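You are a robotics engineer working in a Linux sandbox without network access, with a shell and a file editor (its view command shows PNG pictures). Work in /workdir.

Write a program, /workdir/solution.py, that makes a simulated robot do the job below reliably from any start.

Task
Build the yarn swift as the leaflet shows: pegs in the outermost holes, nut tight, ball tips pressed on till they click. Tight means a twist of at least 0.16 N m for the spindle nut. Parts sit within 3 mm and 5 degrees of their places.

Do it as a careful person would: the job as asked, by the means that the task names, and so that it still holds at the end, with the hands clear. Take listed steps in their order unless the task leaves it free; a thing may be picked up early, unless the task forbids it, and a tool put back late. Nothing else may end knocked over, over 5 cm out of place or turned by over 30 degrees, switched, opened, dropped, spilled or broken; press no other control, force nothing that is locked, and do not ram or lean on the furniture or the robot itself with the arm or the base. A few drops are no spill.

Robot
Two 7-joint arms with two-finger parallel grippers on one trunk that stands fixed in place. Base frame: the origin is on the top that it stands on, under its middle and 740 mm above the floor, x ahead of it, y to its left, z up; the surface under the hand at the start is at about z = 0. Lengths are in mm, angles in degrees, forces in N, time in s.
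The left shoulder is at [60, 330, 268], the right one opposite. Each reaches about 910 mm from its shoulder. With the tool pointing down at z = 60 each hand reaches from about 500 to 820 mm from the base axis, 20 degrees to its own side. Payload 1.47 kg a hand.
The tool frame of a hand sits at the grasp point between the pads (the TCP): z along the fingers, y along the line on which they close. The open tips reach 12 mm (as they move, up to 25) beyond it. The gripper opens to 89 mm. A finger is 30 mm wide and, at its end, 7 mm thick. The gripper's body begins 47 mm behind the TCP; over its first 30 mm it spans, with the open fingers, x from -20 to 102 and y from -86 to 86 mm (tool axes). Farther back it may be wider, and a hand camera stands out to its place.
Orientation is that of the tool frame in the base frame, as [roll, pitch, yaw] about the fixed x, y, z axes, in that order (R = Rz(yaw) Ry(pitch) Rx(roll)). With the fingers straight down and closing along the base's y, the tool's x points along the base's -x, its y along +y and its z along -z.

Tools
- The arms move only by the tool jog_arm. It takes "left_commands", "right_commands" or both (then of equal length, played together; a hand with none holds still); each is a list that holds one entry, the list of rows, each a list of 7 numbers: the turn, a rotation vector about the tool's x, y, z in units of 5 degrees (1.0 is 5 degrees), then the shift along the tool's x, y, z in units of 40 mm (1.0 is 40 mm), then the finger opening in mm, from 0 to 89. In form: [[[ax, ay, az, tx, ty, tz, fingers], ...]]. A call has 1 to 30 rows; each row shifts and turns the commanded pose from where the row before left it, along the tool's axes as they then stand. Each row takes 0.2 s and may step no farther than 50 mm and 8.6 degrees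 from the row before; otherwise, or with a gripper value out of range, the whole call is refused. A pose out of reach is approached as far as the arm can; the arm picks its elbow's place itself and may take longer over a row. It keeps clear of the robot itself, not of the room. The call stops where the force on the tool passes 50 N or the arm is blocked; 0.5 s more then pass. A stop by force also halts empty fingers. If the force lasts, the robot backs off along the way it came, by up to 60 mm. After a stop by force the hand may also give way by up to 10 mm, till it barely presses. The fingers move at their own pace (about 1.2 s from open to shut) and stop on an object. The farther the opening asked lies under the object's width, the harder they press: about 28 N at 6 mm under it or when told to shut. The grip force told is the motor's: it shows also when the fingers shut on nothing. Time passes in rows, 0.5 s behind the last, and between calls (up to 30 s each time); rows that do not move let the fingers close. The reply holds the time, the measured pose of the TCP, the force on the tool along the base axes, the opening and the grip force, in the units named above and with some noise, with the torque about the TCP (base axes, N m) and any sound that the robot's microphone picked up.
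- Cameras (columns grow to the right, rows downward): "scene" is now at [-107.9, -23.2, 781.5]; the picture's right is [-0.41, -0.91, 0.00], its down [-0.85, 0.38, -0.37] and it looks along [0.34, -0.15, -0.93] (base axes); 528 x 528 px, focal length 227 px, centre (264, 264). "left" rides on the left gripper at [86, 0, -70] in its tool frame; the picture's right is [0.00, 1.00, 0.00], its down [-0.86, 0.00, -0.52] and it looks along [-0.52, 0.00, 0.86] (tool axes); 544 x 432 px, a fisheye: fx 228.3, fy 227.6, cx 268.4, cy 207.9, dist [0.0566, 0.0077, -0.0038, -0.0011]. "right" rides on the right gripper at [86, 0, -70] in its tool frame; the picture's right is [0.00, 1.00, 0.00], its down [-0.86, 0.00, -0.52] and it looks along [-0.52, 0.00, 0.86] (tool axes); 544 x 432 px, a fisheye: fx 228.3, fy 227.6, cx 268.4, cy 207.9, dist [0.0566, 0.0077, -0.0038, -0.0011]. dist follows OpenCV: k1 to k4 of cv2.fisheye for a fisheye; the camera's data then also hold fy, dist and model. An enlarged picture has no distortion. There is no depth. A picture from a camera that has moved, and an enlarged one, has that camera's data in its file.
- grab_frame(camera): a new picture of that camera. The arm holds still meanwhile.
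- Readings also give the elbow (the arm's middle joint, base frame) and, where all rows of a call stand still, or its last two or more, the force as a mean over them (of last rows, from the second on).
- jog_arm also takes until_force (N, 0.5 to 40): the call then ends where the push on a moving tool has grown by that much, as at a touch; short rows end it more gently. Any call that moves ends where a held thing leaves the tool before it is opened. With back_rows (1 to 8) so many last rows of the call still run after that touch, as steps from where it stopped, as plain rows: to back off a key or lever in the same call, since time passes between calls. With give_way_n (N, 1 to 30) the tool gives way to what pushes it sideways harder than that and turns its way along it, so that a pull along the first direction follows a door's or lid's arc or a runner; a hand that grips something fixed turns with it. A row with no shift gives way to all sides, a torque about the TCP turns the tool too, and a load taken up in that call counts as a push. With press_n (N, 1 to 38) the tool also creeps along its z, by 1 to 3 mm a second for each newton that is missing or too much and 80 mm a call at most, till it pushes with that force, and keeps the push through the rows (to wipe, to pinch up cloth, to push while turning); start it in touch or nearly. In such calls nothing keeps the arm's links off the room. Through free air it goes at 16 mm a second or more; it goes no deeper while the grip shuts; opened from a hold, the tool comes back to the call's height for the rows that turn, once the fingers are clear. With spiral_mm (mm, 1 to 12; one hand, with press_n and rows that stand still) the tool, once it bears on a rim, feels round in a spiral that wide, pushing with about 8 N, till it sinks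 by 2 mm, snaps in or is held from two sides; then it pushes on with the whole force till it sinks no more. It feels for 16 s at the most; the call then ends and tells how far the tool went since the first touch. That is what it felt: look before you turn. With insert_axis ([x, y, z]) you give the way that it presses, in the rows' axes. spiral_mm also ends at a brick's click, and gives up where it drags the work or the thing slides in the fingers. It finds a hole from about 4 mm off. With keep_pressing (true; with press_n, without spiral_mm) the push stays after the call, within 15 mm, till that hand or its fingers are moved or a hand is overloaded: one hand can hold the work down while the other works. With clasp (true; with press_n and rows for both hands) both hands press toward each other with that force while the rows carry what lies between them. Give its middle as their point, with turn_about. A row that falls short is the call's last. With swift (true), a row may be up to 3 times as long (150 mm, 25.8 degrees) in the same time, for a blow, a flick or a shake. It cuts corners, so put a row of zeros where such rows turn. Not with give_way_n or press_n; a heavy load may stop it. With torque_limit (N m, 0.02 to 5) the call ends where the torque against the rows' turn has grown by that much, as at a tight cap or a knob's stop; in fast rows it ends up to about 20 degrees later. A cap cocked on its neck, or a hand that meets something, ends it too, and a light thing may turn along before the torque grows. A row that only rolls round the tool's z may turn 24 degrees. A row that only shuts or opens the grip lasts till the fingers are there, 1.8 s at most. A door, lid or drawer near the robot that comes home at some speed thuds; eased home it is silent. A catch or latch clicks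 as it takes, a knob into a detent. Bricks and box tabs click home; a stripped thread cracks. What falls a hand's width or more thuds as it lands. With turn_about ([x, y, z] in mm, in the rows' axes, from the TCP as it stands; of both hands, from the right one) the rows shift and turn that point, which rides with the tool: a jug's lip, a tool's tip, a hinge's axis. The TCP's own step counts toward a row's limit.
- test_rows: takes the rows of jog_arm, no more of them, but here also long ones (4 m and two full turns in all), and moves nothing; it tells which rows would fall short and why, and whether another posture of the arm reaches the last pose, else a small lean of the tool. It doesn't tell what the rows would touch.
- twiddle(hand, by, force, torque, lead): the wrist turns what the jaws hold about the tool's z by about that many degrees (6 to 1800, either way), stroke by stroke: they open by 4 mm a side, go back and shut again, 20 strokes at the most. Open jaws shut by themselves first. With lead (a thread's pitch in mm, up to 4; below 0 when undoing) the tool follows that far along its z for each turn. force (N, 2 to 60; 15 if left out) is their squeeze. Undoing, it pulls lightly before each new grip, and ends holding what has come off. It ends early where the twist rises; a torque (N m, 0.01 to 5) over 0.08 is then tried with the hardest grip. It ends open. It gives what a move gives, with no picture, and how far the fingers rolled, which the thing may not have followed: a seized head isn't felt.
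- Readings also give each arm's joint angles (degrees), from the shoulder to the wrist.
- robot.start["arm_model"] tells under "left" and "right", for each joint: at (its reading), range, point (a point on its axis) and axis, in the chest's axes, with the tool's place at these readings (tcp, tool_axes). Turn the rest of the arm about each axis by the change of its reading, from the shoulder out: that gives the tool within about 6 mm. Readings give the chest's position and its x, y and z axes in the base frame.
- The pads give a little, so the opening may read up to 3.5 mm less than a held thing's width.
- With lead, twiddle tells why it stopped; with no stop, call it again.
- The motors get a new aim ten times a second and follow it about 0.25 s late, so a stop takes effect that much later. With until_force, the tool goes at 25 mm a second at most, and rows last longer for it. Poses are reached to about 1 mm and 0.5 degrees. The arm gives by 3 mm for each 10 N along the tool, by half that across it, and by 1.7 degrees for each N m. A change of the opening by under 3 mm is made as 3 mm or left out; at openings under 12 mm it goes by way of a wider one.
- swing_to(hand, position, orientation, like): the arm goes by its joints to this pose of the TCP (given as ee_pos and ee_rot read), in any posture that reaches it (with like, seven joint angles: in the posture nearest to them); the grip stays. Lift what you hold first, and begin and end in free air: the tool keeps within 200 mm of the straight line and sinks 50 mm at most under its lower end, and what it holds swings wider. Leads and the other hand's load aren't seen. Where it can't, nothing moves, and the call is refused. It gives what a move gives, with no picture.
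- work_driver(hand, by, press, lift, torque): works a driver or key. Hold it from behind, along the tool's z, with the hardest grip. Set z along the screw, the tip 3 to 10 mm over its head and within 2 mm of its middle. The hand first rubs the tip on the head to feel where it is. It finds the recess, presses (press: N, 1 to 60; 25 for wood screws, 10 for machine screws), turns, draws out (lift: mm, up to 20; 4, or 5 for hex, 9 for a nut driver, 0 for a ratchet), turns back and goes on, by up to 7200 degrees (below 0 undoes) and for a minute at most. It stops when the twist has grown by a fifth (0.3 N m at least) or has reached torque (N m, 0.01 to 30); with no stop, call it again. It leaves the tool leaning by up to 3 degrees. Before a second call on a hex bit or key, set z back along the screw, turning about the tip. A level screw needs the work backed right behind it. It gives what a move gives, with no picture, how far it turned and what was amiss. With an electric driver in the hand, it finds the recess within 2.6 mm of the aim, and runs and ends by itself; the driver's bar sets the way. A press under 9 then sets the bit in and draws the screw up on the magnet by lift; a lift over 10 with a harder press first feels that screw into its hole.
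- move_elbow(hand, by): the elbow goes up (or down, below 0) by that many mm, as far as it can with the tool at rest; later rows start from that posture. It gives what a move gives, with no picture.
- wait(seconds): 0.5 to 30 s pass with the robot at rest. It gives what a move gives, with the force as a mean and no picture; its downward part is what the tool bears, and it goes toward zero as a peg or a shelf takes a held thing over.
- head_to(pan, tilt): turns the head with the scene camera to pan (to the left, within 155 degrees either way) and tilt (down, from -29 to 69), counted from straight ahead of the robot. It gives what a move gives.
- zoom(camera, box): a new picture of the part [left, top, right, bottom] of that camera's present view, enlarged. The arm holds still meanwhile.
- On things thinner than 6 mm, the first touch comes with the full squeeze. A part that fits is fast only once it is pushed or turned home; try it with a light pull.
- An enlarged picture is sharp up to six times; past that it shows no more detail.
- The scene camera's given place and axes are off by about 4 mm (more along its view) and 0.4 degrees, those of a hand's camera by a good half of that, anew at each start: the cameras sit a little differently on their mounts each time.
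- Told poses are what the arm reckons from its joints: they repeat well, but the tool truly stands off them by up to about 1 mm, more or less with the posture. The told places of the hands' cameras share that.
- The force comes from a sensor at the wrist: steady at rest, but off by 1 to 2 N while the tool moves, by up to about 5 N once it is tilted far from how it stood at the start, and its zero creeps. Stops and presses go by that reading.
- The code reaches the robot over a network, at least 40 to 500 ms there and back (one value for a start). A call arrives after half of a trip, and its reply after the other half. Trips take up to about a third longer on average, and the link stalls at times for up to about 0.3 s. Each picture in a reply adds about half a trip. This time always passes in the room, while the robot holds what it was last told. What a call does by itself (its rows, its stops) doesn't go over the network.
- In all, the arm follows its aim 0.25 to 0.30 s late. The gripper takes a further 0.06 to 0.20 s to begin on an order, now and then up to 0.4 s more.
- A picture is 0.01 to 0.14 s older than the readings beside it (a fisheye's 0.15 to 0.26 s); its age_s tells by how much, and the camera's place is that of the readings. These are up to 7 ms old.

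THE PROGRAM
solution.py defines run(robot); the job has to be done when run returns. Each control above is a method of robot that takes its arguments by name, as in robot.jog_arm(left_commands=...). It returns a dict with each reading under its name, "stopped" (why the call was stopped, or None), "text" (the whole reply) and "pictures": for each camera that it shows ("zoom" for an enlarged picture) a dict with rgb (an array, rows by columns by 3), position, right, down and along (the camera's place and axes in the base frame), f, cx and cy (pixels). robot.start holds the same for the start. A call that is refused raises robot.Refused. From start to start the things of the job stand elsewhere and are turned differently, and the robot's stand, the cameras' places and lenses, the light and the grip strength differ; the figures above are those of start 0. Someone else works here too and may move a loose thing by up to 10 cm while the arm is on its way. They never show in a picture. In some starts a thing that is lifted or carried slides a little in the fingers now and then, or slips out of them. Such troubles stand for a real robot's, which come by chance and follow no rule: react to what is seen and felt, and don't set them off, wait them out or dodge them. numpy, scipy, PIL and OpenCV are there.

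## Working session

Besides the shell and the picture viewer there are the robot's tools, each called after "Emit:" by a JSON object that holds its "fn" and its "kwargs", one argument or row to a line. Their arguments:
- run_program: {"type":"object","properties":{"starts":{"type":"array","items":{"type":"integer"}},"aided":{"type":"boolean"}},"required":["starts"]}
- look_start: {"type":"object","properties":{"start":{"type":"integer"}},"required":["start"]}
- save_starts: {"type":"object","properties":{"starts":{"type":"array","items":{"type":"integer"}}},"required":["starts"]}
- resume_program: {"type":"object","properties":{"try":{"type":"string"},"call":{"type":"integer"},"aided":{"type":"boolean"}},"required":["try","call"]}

Start 0 reads:
time_s: 0.0
left_ee_pos: [383.7, -78.1, 305.8]
left_ee_rot: [180.0, 0.0, 180.0]
left_contact_force: [0.0, 0.0, 0.0]
left_ft_torque: [0.0, 0.0, 0.0]
left_width: 88.8
left_finger_force: 0.0
left_joint angles: [46.7, 8.2, 5.3, 94.3, -0.8, 77.6, -127.9]
left_elbow: [121.1, 259.0, 550.9]
right_ee_pos: [68.3, -730.5, 339.9]
right_ee_rot: [-180.0, 0.0, -180.0]
right_contact_force: [0.0, 0.0, 0.0]
right_ft_torque: [0.0, 0.0, 0.0]
right_width: 88.8
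right_finger_force: 0.1
right_joint angles: [-87.5, -15.2, -1.1, 114.3, -0.3, 80.9, 91.5]
right_elbow: [58.0, -304.0, 565.0]
chest position: [-0.1, -0.1, 268.1]
chest axes: [[1.0, 0.0, 0.0], [0.0, 1.0, 0.0], [0.0, 0.0, 1.0]]
head pan, tilt: [-24.0, 68.2]
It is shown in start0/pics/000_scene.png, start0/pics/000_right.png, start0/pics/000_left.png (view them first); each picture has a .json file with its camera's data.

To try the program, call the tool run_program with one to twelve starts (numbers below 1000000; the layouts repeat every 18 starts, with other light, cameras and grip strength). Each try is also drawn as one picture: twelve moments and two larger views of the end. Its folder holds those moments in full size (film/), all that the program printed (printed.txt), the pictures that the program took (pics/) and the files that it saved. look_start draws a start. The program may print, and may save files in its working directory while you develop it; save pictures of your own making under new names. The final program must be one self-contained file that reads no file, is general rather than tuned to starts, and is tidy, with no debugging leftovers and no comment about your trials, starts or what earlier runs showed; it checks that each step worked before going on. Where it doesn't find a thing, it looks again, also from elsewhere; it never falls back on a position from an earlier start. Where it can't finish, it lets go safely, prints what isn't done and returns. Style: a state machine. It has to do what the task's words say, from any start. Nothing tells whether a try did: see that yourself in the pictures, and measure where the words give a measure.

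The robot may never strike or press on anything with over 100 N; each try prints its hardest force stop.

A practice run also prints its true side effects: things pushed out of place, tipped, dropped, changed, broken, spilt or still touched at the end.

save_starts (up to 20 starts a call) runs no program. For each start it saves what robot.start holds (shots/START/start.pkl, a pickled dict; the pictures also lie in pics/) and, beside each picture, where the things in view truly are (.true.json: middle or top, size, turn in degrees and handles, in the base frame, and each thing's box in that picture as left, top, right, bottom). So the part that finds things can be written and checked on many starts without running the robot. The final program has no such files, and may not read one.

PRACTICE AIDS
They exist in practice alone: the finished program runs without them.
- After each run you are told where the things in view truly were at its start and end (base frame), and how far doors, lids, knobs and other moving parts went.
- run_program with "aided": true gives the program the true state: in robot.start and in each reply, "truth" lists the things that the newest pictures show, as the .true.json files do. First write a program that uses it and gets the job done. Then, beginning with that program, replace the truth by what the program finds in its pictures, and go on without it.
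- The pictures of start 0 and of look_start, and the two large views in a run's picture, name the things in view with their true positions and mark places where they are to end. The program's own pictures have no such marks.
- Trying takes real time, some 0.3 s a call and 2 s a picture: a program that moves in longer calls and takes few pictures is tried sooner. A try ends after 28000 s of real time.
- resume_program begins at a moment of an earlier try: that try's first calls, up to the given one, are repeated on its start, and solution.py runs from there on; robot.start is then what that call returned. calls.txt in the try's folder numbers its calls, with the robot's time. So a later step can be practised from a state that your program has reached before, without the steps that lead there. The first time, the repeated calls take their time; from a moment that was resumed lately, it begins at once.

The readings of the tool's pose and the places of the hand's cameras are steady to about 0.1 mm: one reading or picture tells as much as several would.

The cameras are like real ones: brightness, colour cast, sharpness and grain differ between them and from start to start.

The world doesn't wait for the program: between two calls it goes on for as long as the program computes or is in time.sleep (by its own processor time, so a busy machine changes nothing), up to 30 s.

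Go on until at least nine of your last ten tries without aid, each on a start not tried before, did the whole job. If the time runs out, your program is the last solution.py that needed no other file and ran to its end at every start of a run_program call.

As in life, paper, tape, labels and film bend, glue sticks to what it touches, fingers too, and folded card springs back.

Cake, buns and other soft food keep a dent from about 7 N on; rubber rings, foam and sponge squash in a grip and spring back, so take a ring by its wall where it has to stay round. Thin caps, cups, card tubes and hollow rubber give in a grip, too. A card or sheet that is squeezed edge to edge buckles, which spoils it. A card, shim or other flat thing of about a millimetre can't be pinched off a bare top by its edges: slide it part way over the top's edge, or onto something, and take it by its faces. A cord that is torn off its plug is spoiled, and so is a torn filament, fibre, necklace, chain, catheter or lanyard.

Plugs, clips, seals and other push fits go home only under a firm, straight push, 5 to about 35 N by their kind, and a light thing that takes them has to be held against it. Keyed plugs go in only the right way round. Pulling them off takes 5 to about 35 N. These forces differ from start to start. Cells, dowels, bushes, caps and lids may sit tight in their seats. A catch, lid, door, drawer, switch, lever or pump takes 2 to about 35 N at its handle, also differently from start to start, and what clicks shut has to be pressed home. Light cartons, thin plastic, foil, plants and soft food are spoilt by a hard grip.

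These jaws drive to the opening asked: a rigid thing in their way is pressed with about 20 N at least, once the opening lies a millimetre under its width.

```bash
cd /workdir; ls -laR . | head -50; cat start0/pics/*.json; nproc; python3 -V; pip list 2>/dev/null
```

```text
.:
total 16
drwxr-xr-x  4 agent agent 4096 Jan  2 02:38 .
drwxr-xr-x 22 root  root  4096 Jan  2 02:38 ..
drwxr-xr-x  2 agent agent 4096 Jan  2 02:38 pics
drwxr-xr-x  3 agent agent 4096 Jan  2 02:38 start0

./pics:
total 8
drwxr-xr-x 2 agent agent 4096 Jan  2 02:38 .
drwxr-xr-x 4 agent agent 4096 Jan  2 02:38 ..

./start0:
total 12
drwxr-xr-x 3 agent agent 4096 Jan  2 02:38 .
drwxr-xr-x 4 agent agent 4096 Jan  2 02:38 ..
drwxr-xr-x 2 agent agent 4096 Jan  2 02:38 pics

./start0/pics:
total 1052
drwxr-xr-x 2 agent agent   4096 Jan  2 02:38 .
drwxr-xr-x 3 agent agent   4096 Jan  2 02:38 ..
-rw-r--r-- 1 agent agent    270 Jan  1  1970 000_left.json
-rw-r--r-- 1 agent agent 341746 Jan  1  1970 000_left.png
-rw-r--r-- 1 agent agent    271 Jan  1  1970 000_right.json
-rw-r--r-- 1 agent agent 300949 Jan  1  1970 000_right.png
-rw-r--r-- 1 agent agent    196 Jan  1  1970 000_scene.json
-rw-r--r-- 1 agent agent 406813 Jan  1  1970 000_scene.png
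{"position": [298.2, -78.3, 375.6], "right": [0.0003, 1.0, -0.0012], "down": [0.8556, 0.0004, 0.5175], "along": [0.5175, -0.0011, -0.8556], "f": 228.3, "cx": 268.4, "cy": 207.9, "fy": 227.6, "dist": [0.0566, 0.0077, -0.0038, -0.0011], "model": "fisheye", "age_s": 0.175}{"position": [-18.1, -731.5, 410.2], "right": [-0.0008, 1.0, -0.0001], "down": [0.8557, 0.0008, 0.5176], "along": [0.5176, 0.0002, -0.8557], "f": 228.3, "cx": 268.4, "cy": 207.9, "fy": 227.6, "dist": [0.0566, 0.0077, -0.0038, -0.0011], "model": "fisheye", "age_s": 0.185}{"position": [-107.9, -23.2, 781.5], "right": [-0.4065, -0.9136, 0.0], "down": [-0.8485, 0.3775, -0.3709], "along": [0.3389, -0.1508, -0.9287], "f": 227.0, "cx": 264.0, "cy": 264.0, "age_s": 0.08}2
Python 3.13.15
```

View /workdir/start0/pics/000_scene.png

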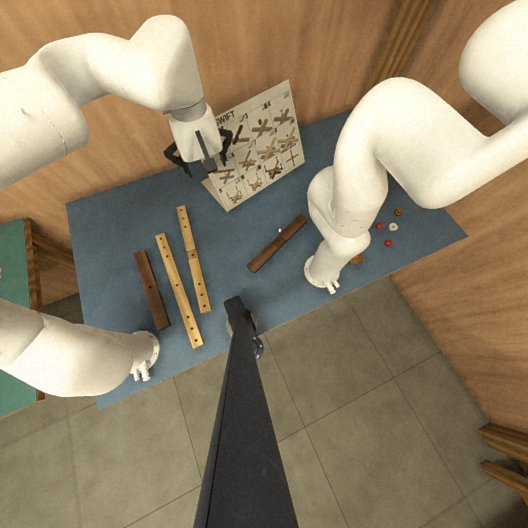

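View /workdir/start0/pics/000_left.png

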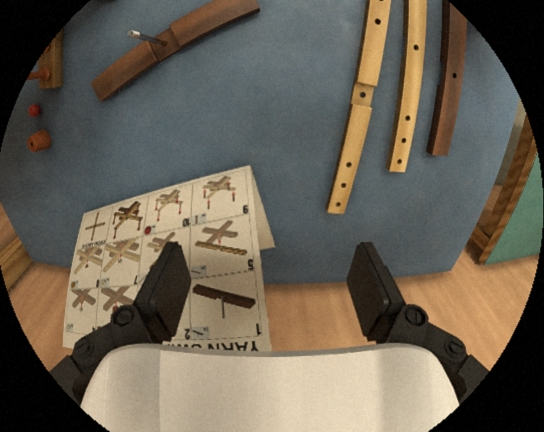

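View /workdir/start0/pics/000_right.png

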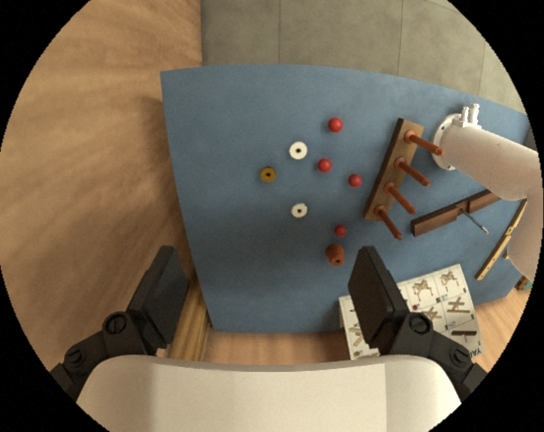

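Emit:
{"fn": "look_start", "kwargs": {
  "start": 0
}}

```text
time_s: 0.0
left_ee_pos: [383.7, -78.1, 305.8]
left_ee_rot: [180.0, 0.0, 180.0]
left_contact_force: [0.0, 0.0, 0.0]
left_ft_torque: [0.0, 0.0, 0.0]
left_width: 88.8
left_finger_force: 0.0
left_joint angles: [46.7, 8.2, 5.3, 94.3, -0.8, 77.6, -127.9]
left_elbow: [121.1, 259.0, 550.9]
right_ee_pos: [68.3, -730.5, 339.9]
right_ee_rot: [-180.0, 0.0, -180.0]
right_contact_force: [0.0, 0.0, 0.0]
right_ft_torque: [0.0, 0.0, 0.0]
right_width: 88.8
right_finger_force: 0.1
right_joint angles: [-87.5, -15.2, -1.1, 114.3, -0.3, 80.9, 91.5]
right_elbow: [58.0, -304.0, 565.0]
chest position: [-0.1, -0.1, 268.1]
chest axes: [[1.0, 0.0, 0.0], [0.0, 1.0, 0.0], [0.0, 0.0, 1.0]]
head pan, tilt: [-24.0, 68.2]
pictures: runs/001_start0/pics/000_scene.png, runs/001_start0/pics/000_right.png, runs/001_start0/pics/000_left.png
```

Emit:
{"fn": "save_starts", "kwargs": {
  "starts": [0,1,2,3,4,5,6,7,8,9,10,11,12,13,14,15,16,17]
}}

```text
shots/0: start.pkl, 
shots/1: start.pkl, 
shots/2: start.pkl, 
shots/3: start.pkl, 
shots/4: start.pkl, 
shots/5: start.pkl, 
shots/6: start.pkl, 
shots/7: start.pkl, 
shots/8: start.pkl, 
shots/9: start.pkl, 
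shots/10: start.pkl, 
shots/11: start.pkl, 
shots/12: start.pkl, 
shots/13: start.pkl, 
shots/14: start.pkl, 
shots/15: start.pkl, 
shots/16: start.pkl, 
shots/17: start.pkl, 
```

```bash
cd /workdir; ls -R shots/0 runs; for f in shots/0/pics/*.true.json; do echo $f; cat $f; echo; done; python3 -c "
import pickle
d=pickle.load(open('shots/0/start.pkl','rb'))
for k,v in d.items():
    if k!='pictures': print(k, ':', v)
for k,v in d['pictures'].items(): print(k, {a:(b if a!='rgb' else b.shape) for a,b in v.items()})
import cv2, scipy, numpy; print(cv2.__version__, scipy.__version__, numpy.__version__)
"
```

```text
runs:
001_start0

runs/001_start0:
pics

runs/001_start0/pics:
000_left.json
000_left.png
000_right.json
000_right.png
000_scene.json
000_scene.png

shots/0:
pics
start.pkl

shots/0/pics:
000_left.json
000_left.png
000_right.json
000_right.png
000_scene.json
000_scene.png
shots/0/pics/*.true.json

stopped : None
text : time_s: 0.0
left_ee_pos: [383.7, -78.1, 305.8]
left_ee_rot: [180.0, 0.0, 180.0]
left_contact_force: [0.0, 0.0, 0.0]
left_ft_torque: [0.0, 0.0, 0.0]
left_width: 88.8
left_finger_force: 0.0
left_joint angles: [46.7, 8.2, 5.3, 94.3, -0.8, 77.6, -127.9]
left_elbow: [121.1, 259.0, 550.9]
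right_ee_pos: [68.3, -730.5, 339.9]
right_ee_rot: [-180.0, 0.0, -180.0]
right_contact_force: [0.0, 0.0, 0.0]
right_ft_torque: [0.0, 0.0, 0.0]
right_width: 88.8
right_finger_force: 0.1
right_joint angles: [-87.5, -15.2, -1.1, 114.3, -0.3, 80.9, 91.5]
right_elbow: [58.0, -304.0, 565.0]
chest position: [-0.1, -0.1, 268.1]
chest axes: [[1.0, 0.0, 0.0], [0.0, 1.0, 0.0], [0.0, 0.0, 1.0]]
head pan, tilt: [-24.0, 68.2]
time_s : 0.0
left_ee_pos : [383.7, -78.1, 305.8]
left_ee_rot : [180.0, 0.0, 180.0]
left_contact_force : [0.0, 0.0, 0.0]
left_ft_torque : [0.0, 0.0, 0.0]
left_width : 88.8
left_finger_force : 0.0
left_joint angles : [46.7, 8.2, 5.3, 94.3, -0.8, 77.6, -127.9]
left_elbow : [121.1, 259.0, 550.9]
right_ee_pos : [68.3, -730.5, 339.9]
right_ee_rot : [-180.0, 0.0, -180.0]
right_contact_force : [0.0, 0.0, 0.0]
right_ft_torque : [0.0, 0.0, 0.0]
right_width : 88.8
right_finger_force : 0.1
right_joint angles : [-87.5, -15.2, -1.1, 114.3, -0.3, 80.9, 91.5]
right_elbow : [58.0, -304.0, 565.0]
chest position : [-0.1, -0.1, 268.1]
chest axes : [[1.0, 0.0, 0.0], [0.0, 1.0, 0.0], [0.0, 0.0, 1.0]]
head pan, tilt : [-24.0, 68.2]
arm_model : {'left': {'at': [46.71, 8.17, 5.29, 94.28, -0.75, 77.55, -127.92], 'range': [[-175.0, 175.0], [-116.0, 118.0], [-175.0, 175.0], [-3.0, 181.0], [-175.0, 175.0], [-95.0, 178.0], [-175.0, 175.0]], 'point': [[60.0, 330.0, 0.0], [60.0, 330.0, 0.0], [88.5, 299.7, 290.1], [120.5, 258.7, 282.6], [336.9, -17.8, 284.7], [336.9, -17.8, 284.7], [383.6, -77.9, 187.8]], 'axis': [[0.0, 0.0, -1.0], [0.7279, 0.6857, 0.0], [-0.0974, 0.1034, -0.9899], [0.7874, 0.6163, -0.0131], [-0.5997, 0.7708, 0.2149], [0.7892, 0.6141, -0.0003], [-0.0001, 0.0007, 1.0]], 'slides': [False, False, False, False, False, False, False], 'tcp': [383.7, -78.0, 38.0], 'tool_axes': [[-1.0, 0.0007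, -0.0001], [0.0007, 1.0, -0.0007], [0.0001, -0.0007, -1.0]]}, 'right': {'at': [-87.48, -15.16, -1.13, 114.28, -0.3, 80.89, 91.46], 'range': [[-175.0, 175.0], [-116.0, 118.0], [-175.0, 175.0], [-3.0, 181.0], [-175.0, 175.0], [-95.0, 178.0], [-175.0, 175.0]], 'point': [[60.0, -330.0, 0.0], [60.0, -330.0, 0.0], [56.6, -253.4, 282.8], [57.8, -304.1, 296.6], [66.5, -654.5, 318.8], [66.5, -654.5, 318.8], [68.4, -730.4, 221.8]], 'axis': [[0.0, 0.0, 1.0], [0.999, 0.044, 0.0], [-0.0115, 0.2613, 0.9652], [0.9997, 0.025, 0.0052], [0.0255, -0.987, -0.1585], [0.9997, 0.0258, -0.0001], [-0.0001, 0.0001, -1.0]], 'slides': [False, False, False, False, False, False, False], 'tcp': [68.4, -730.4, 72.0], 'tool_axes': [[-1.0, -0.0003, 0.0001], [-0.0003, 1.0, 0.0001], [-0.0001, 0.0001, -1.0]]}}
scene {'position': array([-107.9,  -23.2,  781.5]), 'right': array([-0.4065, -0.9136,  0.    ]), 'down': array([-0.8485,  0.3775, -0.3709]), 'along': array([ 0.3389, -0.1508, -0.9287]), 'f': 227.0, 'cx': 264.0, 'cy': 264.0, 'age_s': 0.08, 'rgb': (528, 528, 3)}
right {'position': array([ -18.1, -731.5,  410.2]), 'right': array([-8.e-04,  1.e+00, -1.e-04]), 'down': array([8.557e-01, 8.000e-04, 5.176e-01]), 'along': array([ 5.176e-01,  2.000e-04, -8.557e-01]), 'f': 228.3, 'cx': 268.4, 'cy': 207.9, 'fy': 227.6, 'dist': array([ 0.0566,  0.0077, -0.0038, -0.0011]), 'model': 'fisheye', 'age_s': 0.185, 'rgb': (432, 544, 3)}
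left {'position': array([298.2, -78.3, 375.6]), 'right': array([ 3.0e-04,  1.0e+00, -1.2e-03]), 'down': array([8.556e-01, 4.000e-04, 5.175e-01]), 'along': array([ 0.5175, -0.0011, -0.8556]), 'f': 228.3, 'cx': 268.4, 'cy': 207.9, 'fy': 227.6, 'dist': array([ 0.0566,  0.0077, -0.0038, -0.0011]), 'model': 'fisheye', 'age_s': 0.175, 'rgb': (432, 544, 3)}
4.12.0 1.16.1 2.3.5cat: 'shots/0/pics/*.true.json': No such file or directory
```

View /workdir/runs/001_start0/pics/000_scene.png

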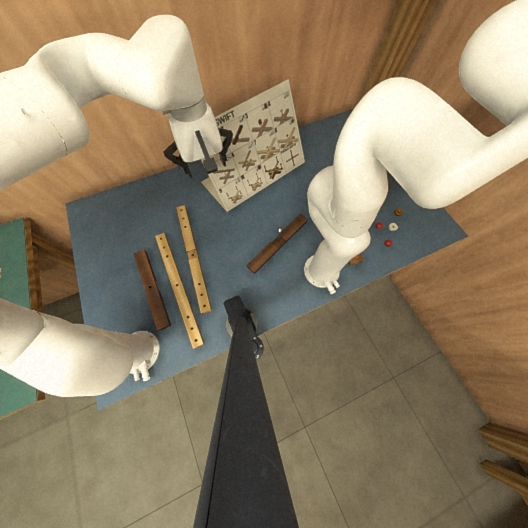

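```bash
cd /workdir; find shots -name '*true*' | head; mkdir -p tmp; python3 -c "
from PIL import Image
for k,rng in enumerate([range(0,9),range(9,18)]):
    W=Image.new('RGB',(528*3,528*3))
    for i,s in enumerate(rng):
        W.paste(Image.open(f'shots/{s}/pics/000_scene.png'),(528*(i%3),528*(i//3)))
    W.save(f'tmp/m{k}.png')
import pickle
for s in range(18):
    d=pickle.load(open(f'shots/{s}/start.pkl','rb'))
    print(s,d['left_ee_pos'],d['left_ee_rot'],d['right_ee_pos'],d['right_ee_rot'],d['head pan, tilt'],d['chest position'],d['pictures']['scene']['f'],d['pictures']['left']['f'],d['pictures']['right']['f'])
"
cat > solution.py <<'E'
def run(robot):
    print(robot.start.keys())
    print(robot.start.get('truth'))
    r=robot.zoom(camera='scene',box=[190,70,320,220])
    print(r['text'])
    print({k:v for k,v in r['pictures']['zoom'].items() if k!='rgb'})
    r=robot.zoom(camera='left',box=[50,150,290,370])
    print({k:v for k,v in r['pictures']['zoom'].items() if k!='rgb'})
    r=robot.zoom(camera='right',box=[240,100,460,280])
    print(r.get('truth'))
E
```

```text
0 [383.7, -78.1, 305.8] [180.0, 0.0, 180.0] [68.3, -730.5, 339.9] [-180.0, 0.0, -180.0] [-24.0, 68.2] [-0.1, -0.1, 268.1] 227.0 228.3 228.3
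1 [283.2, 441.2, 305.5] [179.9, 0.1, 179.9] [384.9, 71.6, 349.4] [180.0, -0.1, 180.0] [33.7, 66.6] [0.1, 0.1, 268.1] 260.2 228.3 228.3
2 [389.3, -40.4, 306.4] [180.0, 0.0, 180.0] [344.3, -372.8, 370.3] [180.0, 0.0, 180.0] [-32.2, 63.7] [-0.2, -0.0, 267.9] 259.7 228.3 228.3
3 [405.6, 496.8, 331.3] [-179.9, 0.0, -180.0] [391.2, 18.8, 376.8] [-180.0, 0.0, 180.0] [29.8, 66.2] [0.1, -0.1, 267.9] 225.3 228.3 228.3
4 [391.2, -21.5, 392.6] [180.0, 0.0, -180.0] [68.4, -730.5, 358.8] [180.0, 0.0, 180.0] [-37.1, 64.4] [0.1, -0.1, 268.2] 228.2 228.3 228.3
5 [292.0, 452.4, 328.0] [180.0, 0.0, 179.9] [462.1, 18.5, 304.3] [180.0, -0.1, 180.0] [34.7, 66.0] [0.0, 0.2, 268.0] 249.6 228.3 228.3
6 [462.2, -23.1, 355.7] [-180.0, 0.0, 180.0] [68.4, -730.4, 330.6] [-179.9, 0.0, -180.0] [-31.5, 64.3] [0.0, 0.0, 268.0] 220.0 228.3 228.3
7 [385.1, -75.0, 384.0] [-180.0, 0.1, -179.9] [68.6, -730.6, 354.0] [180.0, 0.0, -179.9] [-33.2, 67.2] [-0.1, -0.0, 268.0] 218.9 228.3 228.3
8 [404.9, 496.7, 336.7] [180.0, 0.0, 180.0] [392.3, 7.3, 376.6] [179.8, 0.0, 179.8] [28.6, 63.9] [-0.0, -0.1, 268.0] 242.4 228.3 228.3
9 [292.4, 446.8, 400.2] [180.0, 0.0, 180.0] [384.9, 71.1, 324.0] [180.0, 0.0, -180.0] [33.0, 63.2] [-0.1, 0.1, 268.1] 255.9 228.3 228.3
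10 [370.6, 367.5, 331.3] [-180.0, 0.0, 180.0] [462.6, -11.7, 377.5] [180.0, 0.0, 180.0] [22.8, 66.9] [-0.1, -0.0, 268.0] 231.4 228.3 228.3
11 [338.6, 420.1, 370.6] [180.0, -0.1, -180.0] [316.1, 51.4, 388.0] [-180.0, 0.0, -180.0] [30.9, 67.3] [0.1, 0.0, 267.9] 270.9 228.3 228.3
12 [389.2, -39.9, 320.1] [179.9, -0.1, -180.0] [68.1, -730.4, 368.1] [-180.0, 0.0, -180.0] [-25.1, 65.6] [0.0, -0.1, 268.0] 219.5 228.3 228.3
13 [374.2, 340.8, 333.6] [-180.0, 0.0, -179.9] [462.1, 29.8, 321.9] [180.0, 0.0, -179.9] [26.2, 67.1] [0.1, 0.0, 268.2] 243.6 228.3 228.3
14 [350.6, 427.1, 396.3] [-180.0, 0.0, -179.8] [317.6, 41.4, 390.8] [180.0, -0.1, 179.9] [32.9, 64.4] [0.0, 0.1, 267.8] 224.4 228.3 228.3
15 [318.5, -35.0, 376.6] [-179.9, 0.3, 179.8] [68.1, -730.0, 388.3] [180.0, 0.0, -180.0] [-33.6, 65.1] [-0.0, 0.1, 268.2] 257.4 228.3 228.3
16 [389.2, -41.4, 308.9] [-180.0, 0.0, -180.0] [68.1, -730.2, 296.4] [-180.0, 0.0, 180.0] [-21.8, 67.7] [-0.0, 0.1, 268.0] 213.4 228.3 228.3
17 [439.6, 433.6, 338.2] [-180.0, 0.0, -180.0] [462.2, -16.7, 324.9] [180.0, 0.0, -180.0] [28.2, 68.8] [-0.0, 0.1, 267.8] 242.8 228.3 228.3
```

View /workdir/tmp/m0.png

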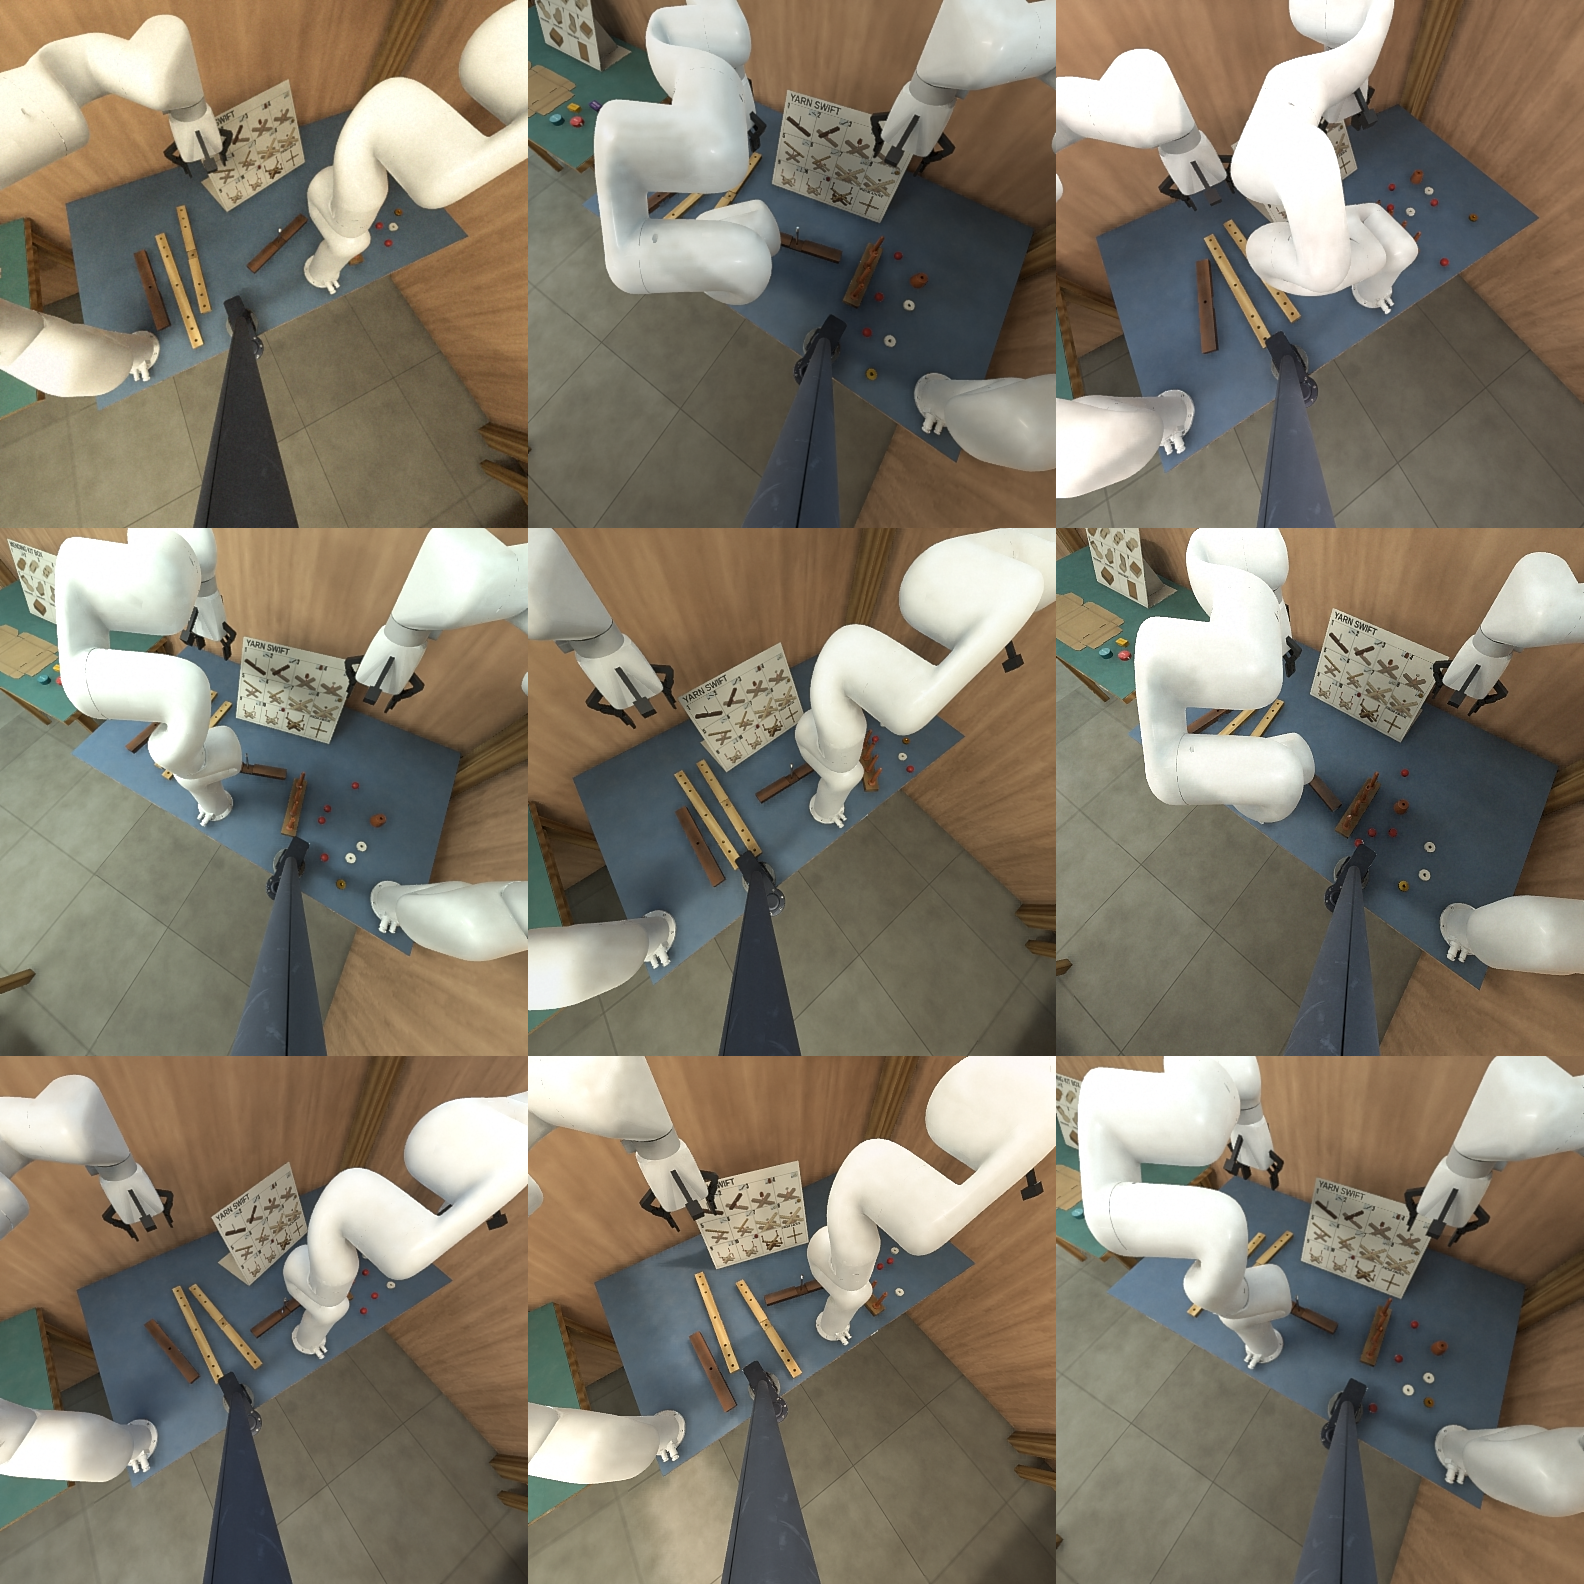

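View /workdir/tmp/m1.png

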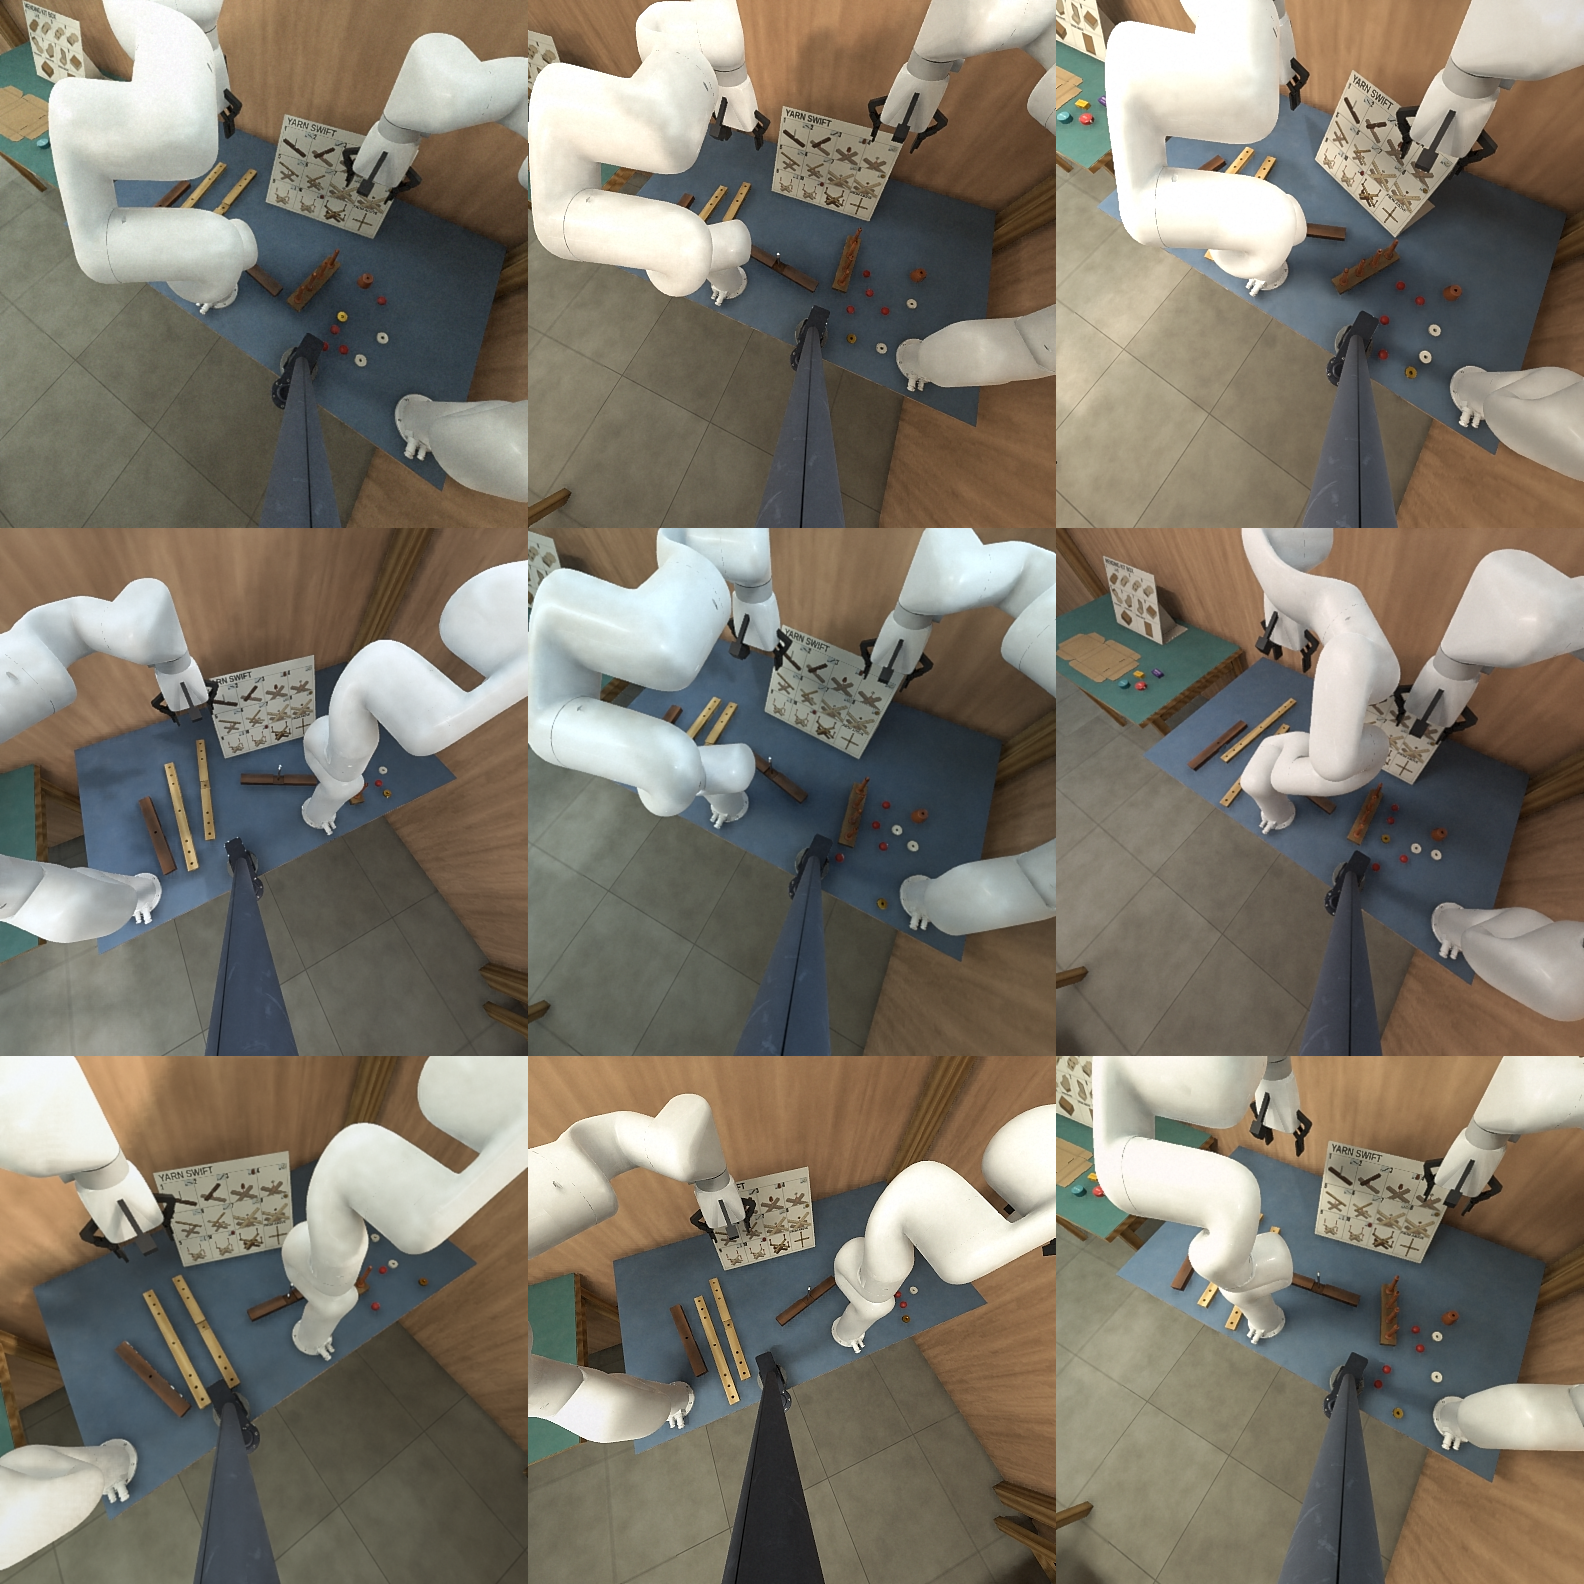

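Emit:
{"fn": "run_program", "kwargs": {
  "starts": [0],
  "aided": true
}}

```text
start 0: the program ran to its end; ended at 1 s after 3 calls; force stops 0; side effects: none; picture: runs/003_start0/film.png
truly, at the start (base frame, mm): 
truly, at the end (base frame, mm): 
dict_keys(['stopped', 'text', 'time_s', 'left_ee_pos', 'left_ee_rot', 'left_contact_force', 'left_ft_torque', 'left_width', 'left_finger_force', 'left_joint angles', 'left_elbow', 'right_ee_pos', 'right_ee_rot', 'right_contact_force', 'right_ft_torque', 'right_width', 'right_finger_force', 'right_joint angles', 'right_elbow', 'chest position', 'chest axes', 'head pan, tilt', 'truth', 'pictures', 'arm_model'])
[]
3.52 times; it has an f, cx and cy of its own
{'position': array([-107.9,  -23.2,  781.5]), 'right': array([-0.4065, -0.9136,  0.    ]), 'down': array([-0.8485,  0.3775, -0.3709]), 'along': array([ 0.3389, -0.1508, -0.9287]), 'f': 799.0, 'cx': 295.7, 'cy': 682.9, 'age_s': 0.11}
{'position': array([298.1, -78.3, 375.8]), 'right': array([ 4.0e-04,  1.0e+00, -1.7e-03]), 'down': array([8.556e-01, 5.000e-04, 5.177e-01]), 'along': array([ 0.5177, -0.0016, -0.8556]), 'f': 313.3, 'cx': 509.2, 'cy': 137.4, 'age_s': 0.183}
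[]
```

```bash
cd /workdir; ls -R runs/003_start0; cat runs/003_start0/calls.txt; python3 -c "
from PIL import Image
import glob
for f in sorted(glob.glob('runs/003_start0/pics/*.png')): print(f, Image.open(f).size)"
```

```text
runs/003_start0:
calls.txt
film
film.png
pics
printed.txt
solution.py

runs/003_start0/film:
00_0s.png
01_0s.png
02_0s.png
03_0s.png
04_0s.png
05_0s.png
06_1s.png
07_1s.png
08_1s.png
09_1s.png
10_1s.png
11_1s.png

runs/003_start0/pics:
000_left.json
000_left.png
000_right.json
000_right.png
000_scene.json
000_scene.png
001_zoom.json
001_zoom.png
002_zoom.json
002_zoom.png
003_zoom.json
003_zoom.png
1 0.1 s zoom
2 0.4 s zoom
3 0.7 s zoom
runs/003_start0/pics/000_left.png (544, 432)
runs/003_start0/pics/000_right.png (544, 432)
runs/003_start0/pics/000_scene.png (528, 528)
runs/003_start0/pics/001_zoom.png (528, 528)
runs/003_start0/pics/002_zoom.png (544, 544)
runs/003_start0/pics/003_zoom.png (544, 544)
```

View /workdir/runs/003_start0/film.png

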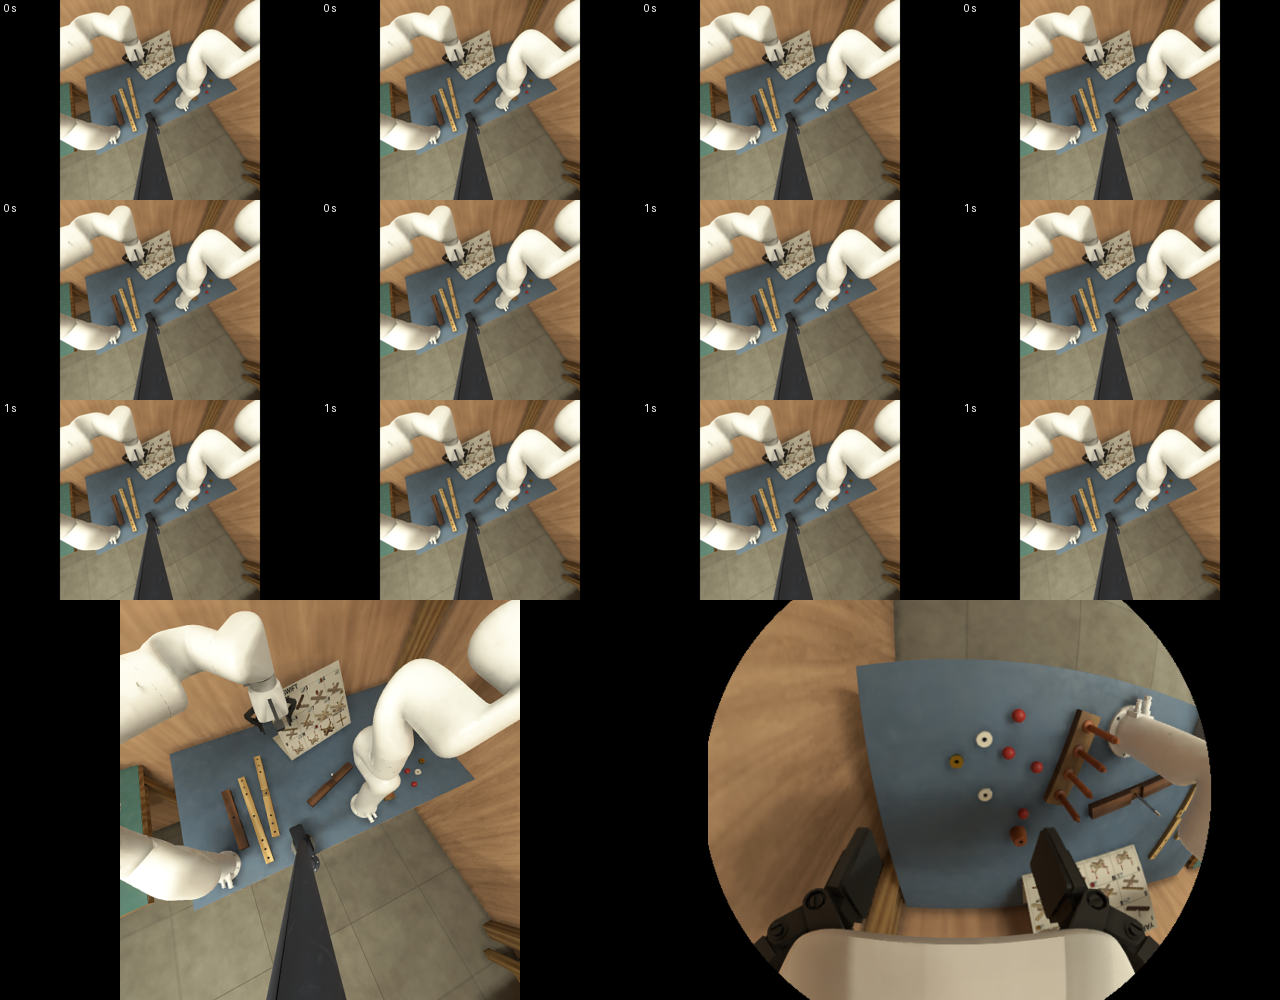

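```bash
cd /workdir; cat > solution.py <<'E'
def run(robot):
    r=robot.zoom(camera='scene',box=[240,80,390,230])
    for x in (245,285,320):
        for y in (100,140,170):
            r=robot.zoom(camera='scene',box=[x,y,x+60,y+60])
            print(r['text'])
E
```

```text
(no output)
```

Emit:
{"fn": "run_program", "kwargs": {
  "starts": [17]
}}

```text
start 17: the program ran to its end; ended at 6 s after 10 calls; force stops 0; side effects: none; picture: runs/004_start17/film.png
truly, at the start (base frame, mm): 
truly, at the end (base frame, mm): 
8.80 times; it has an f, cx and cy of its own
8.80 times; it has an f, cx and cy of its own
8.80 times; it has an f, cx and cy of its own
8.80 times; it has an f, cx and cy of its own
8.80 times; it has an f, cx and cy of its own
8.80 times; it has an f, cx and cy of its own
8.80 times; it has an f, cx and cy of its own
8.80 times; it has an f, cx and cy of its own
8.80 times; it has an f, cx and cy of its own
```

```bash
cd /workdir; python3 -c "
from PIL import Image
W=Image.new('RGB',(528*3,528*3))
for i in range(9):
    W.paste(Image.open(f'runs/004_start17/pics/{i+2:03d}_zoom.png'),(528*(i//3),528*(i%3)))
W.save('tmp/a.png')"
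```

```text
(no output)
```

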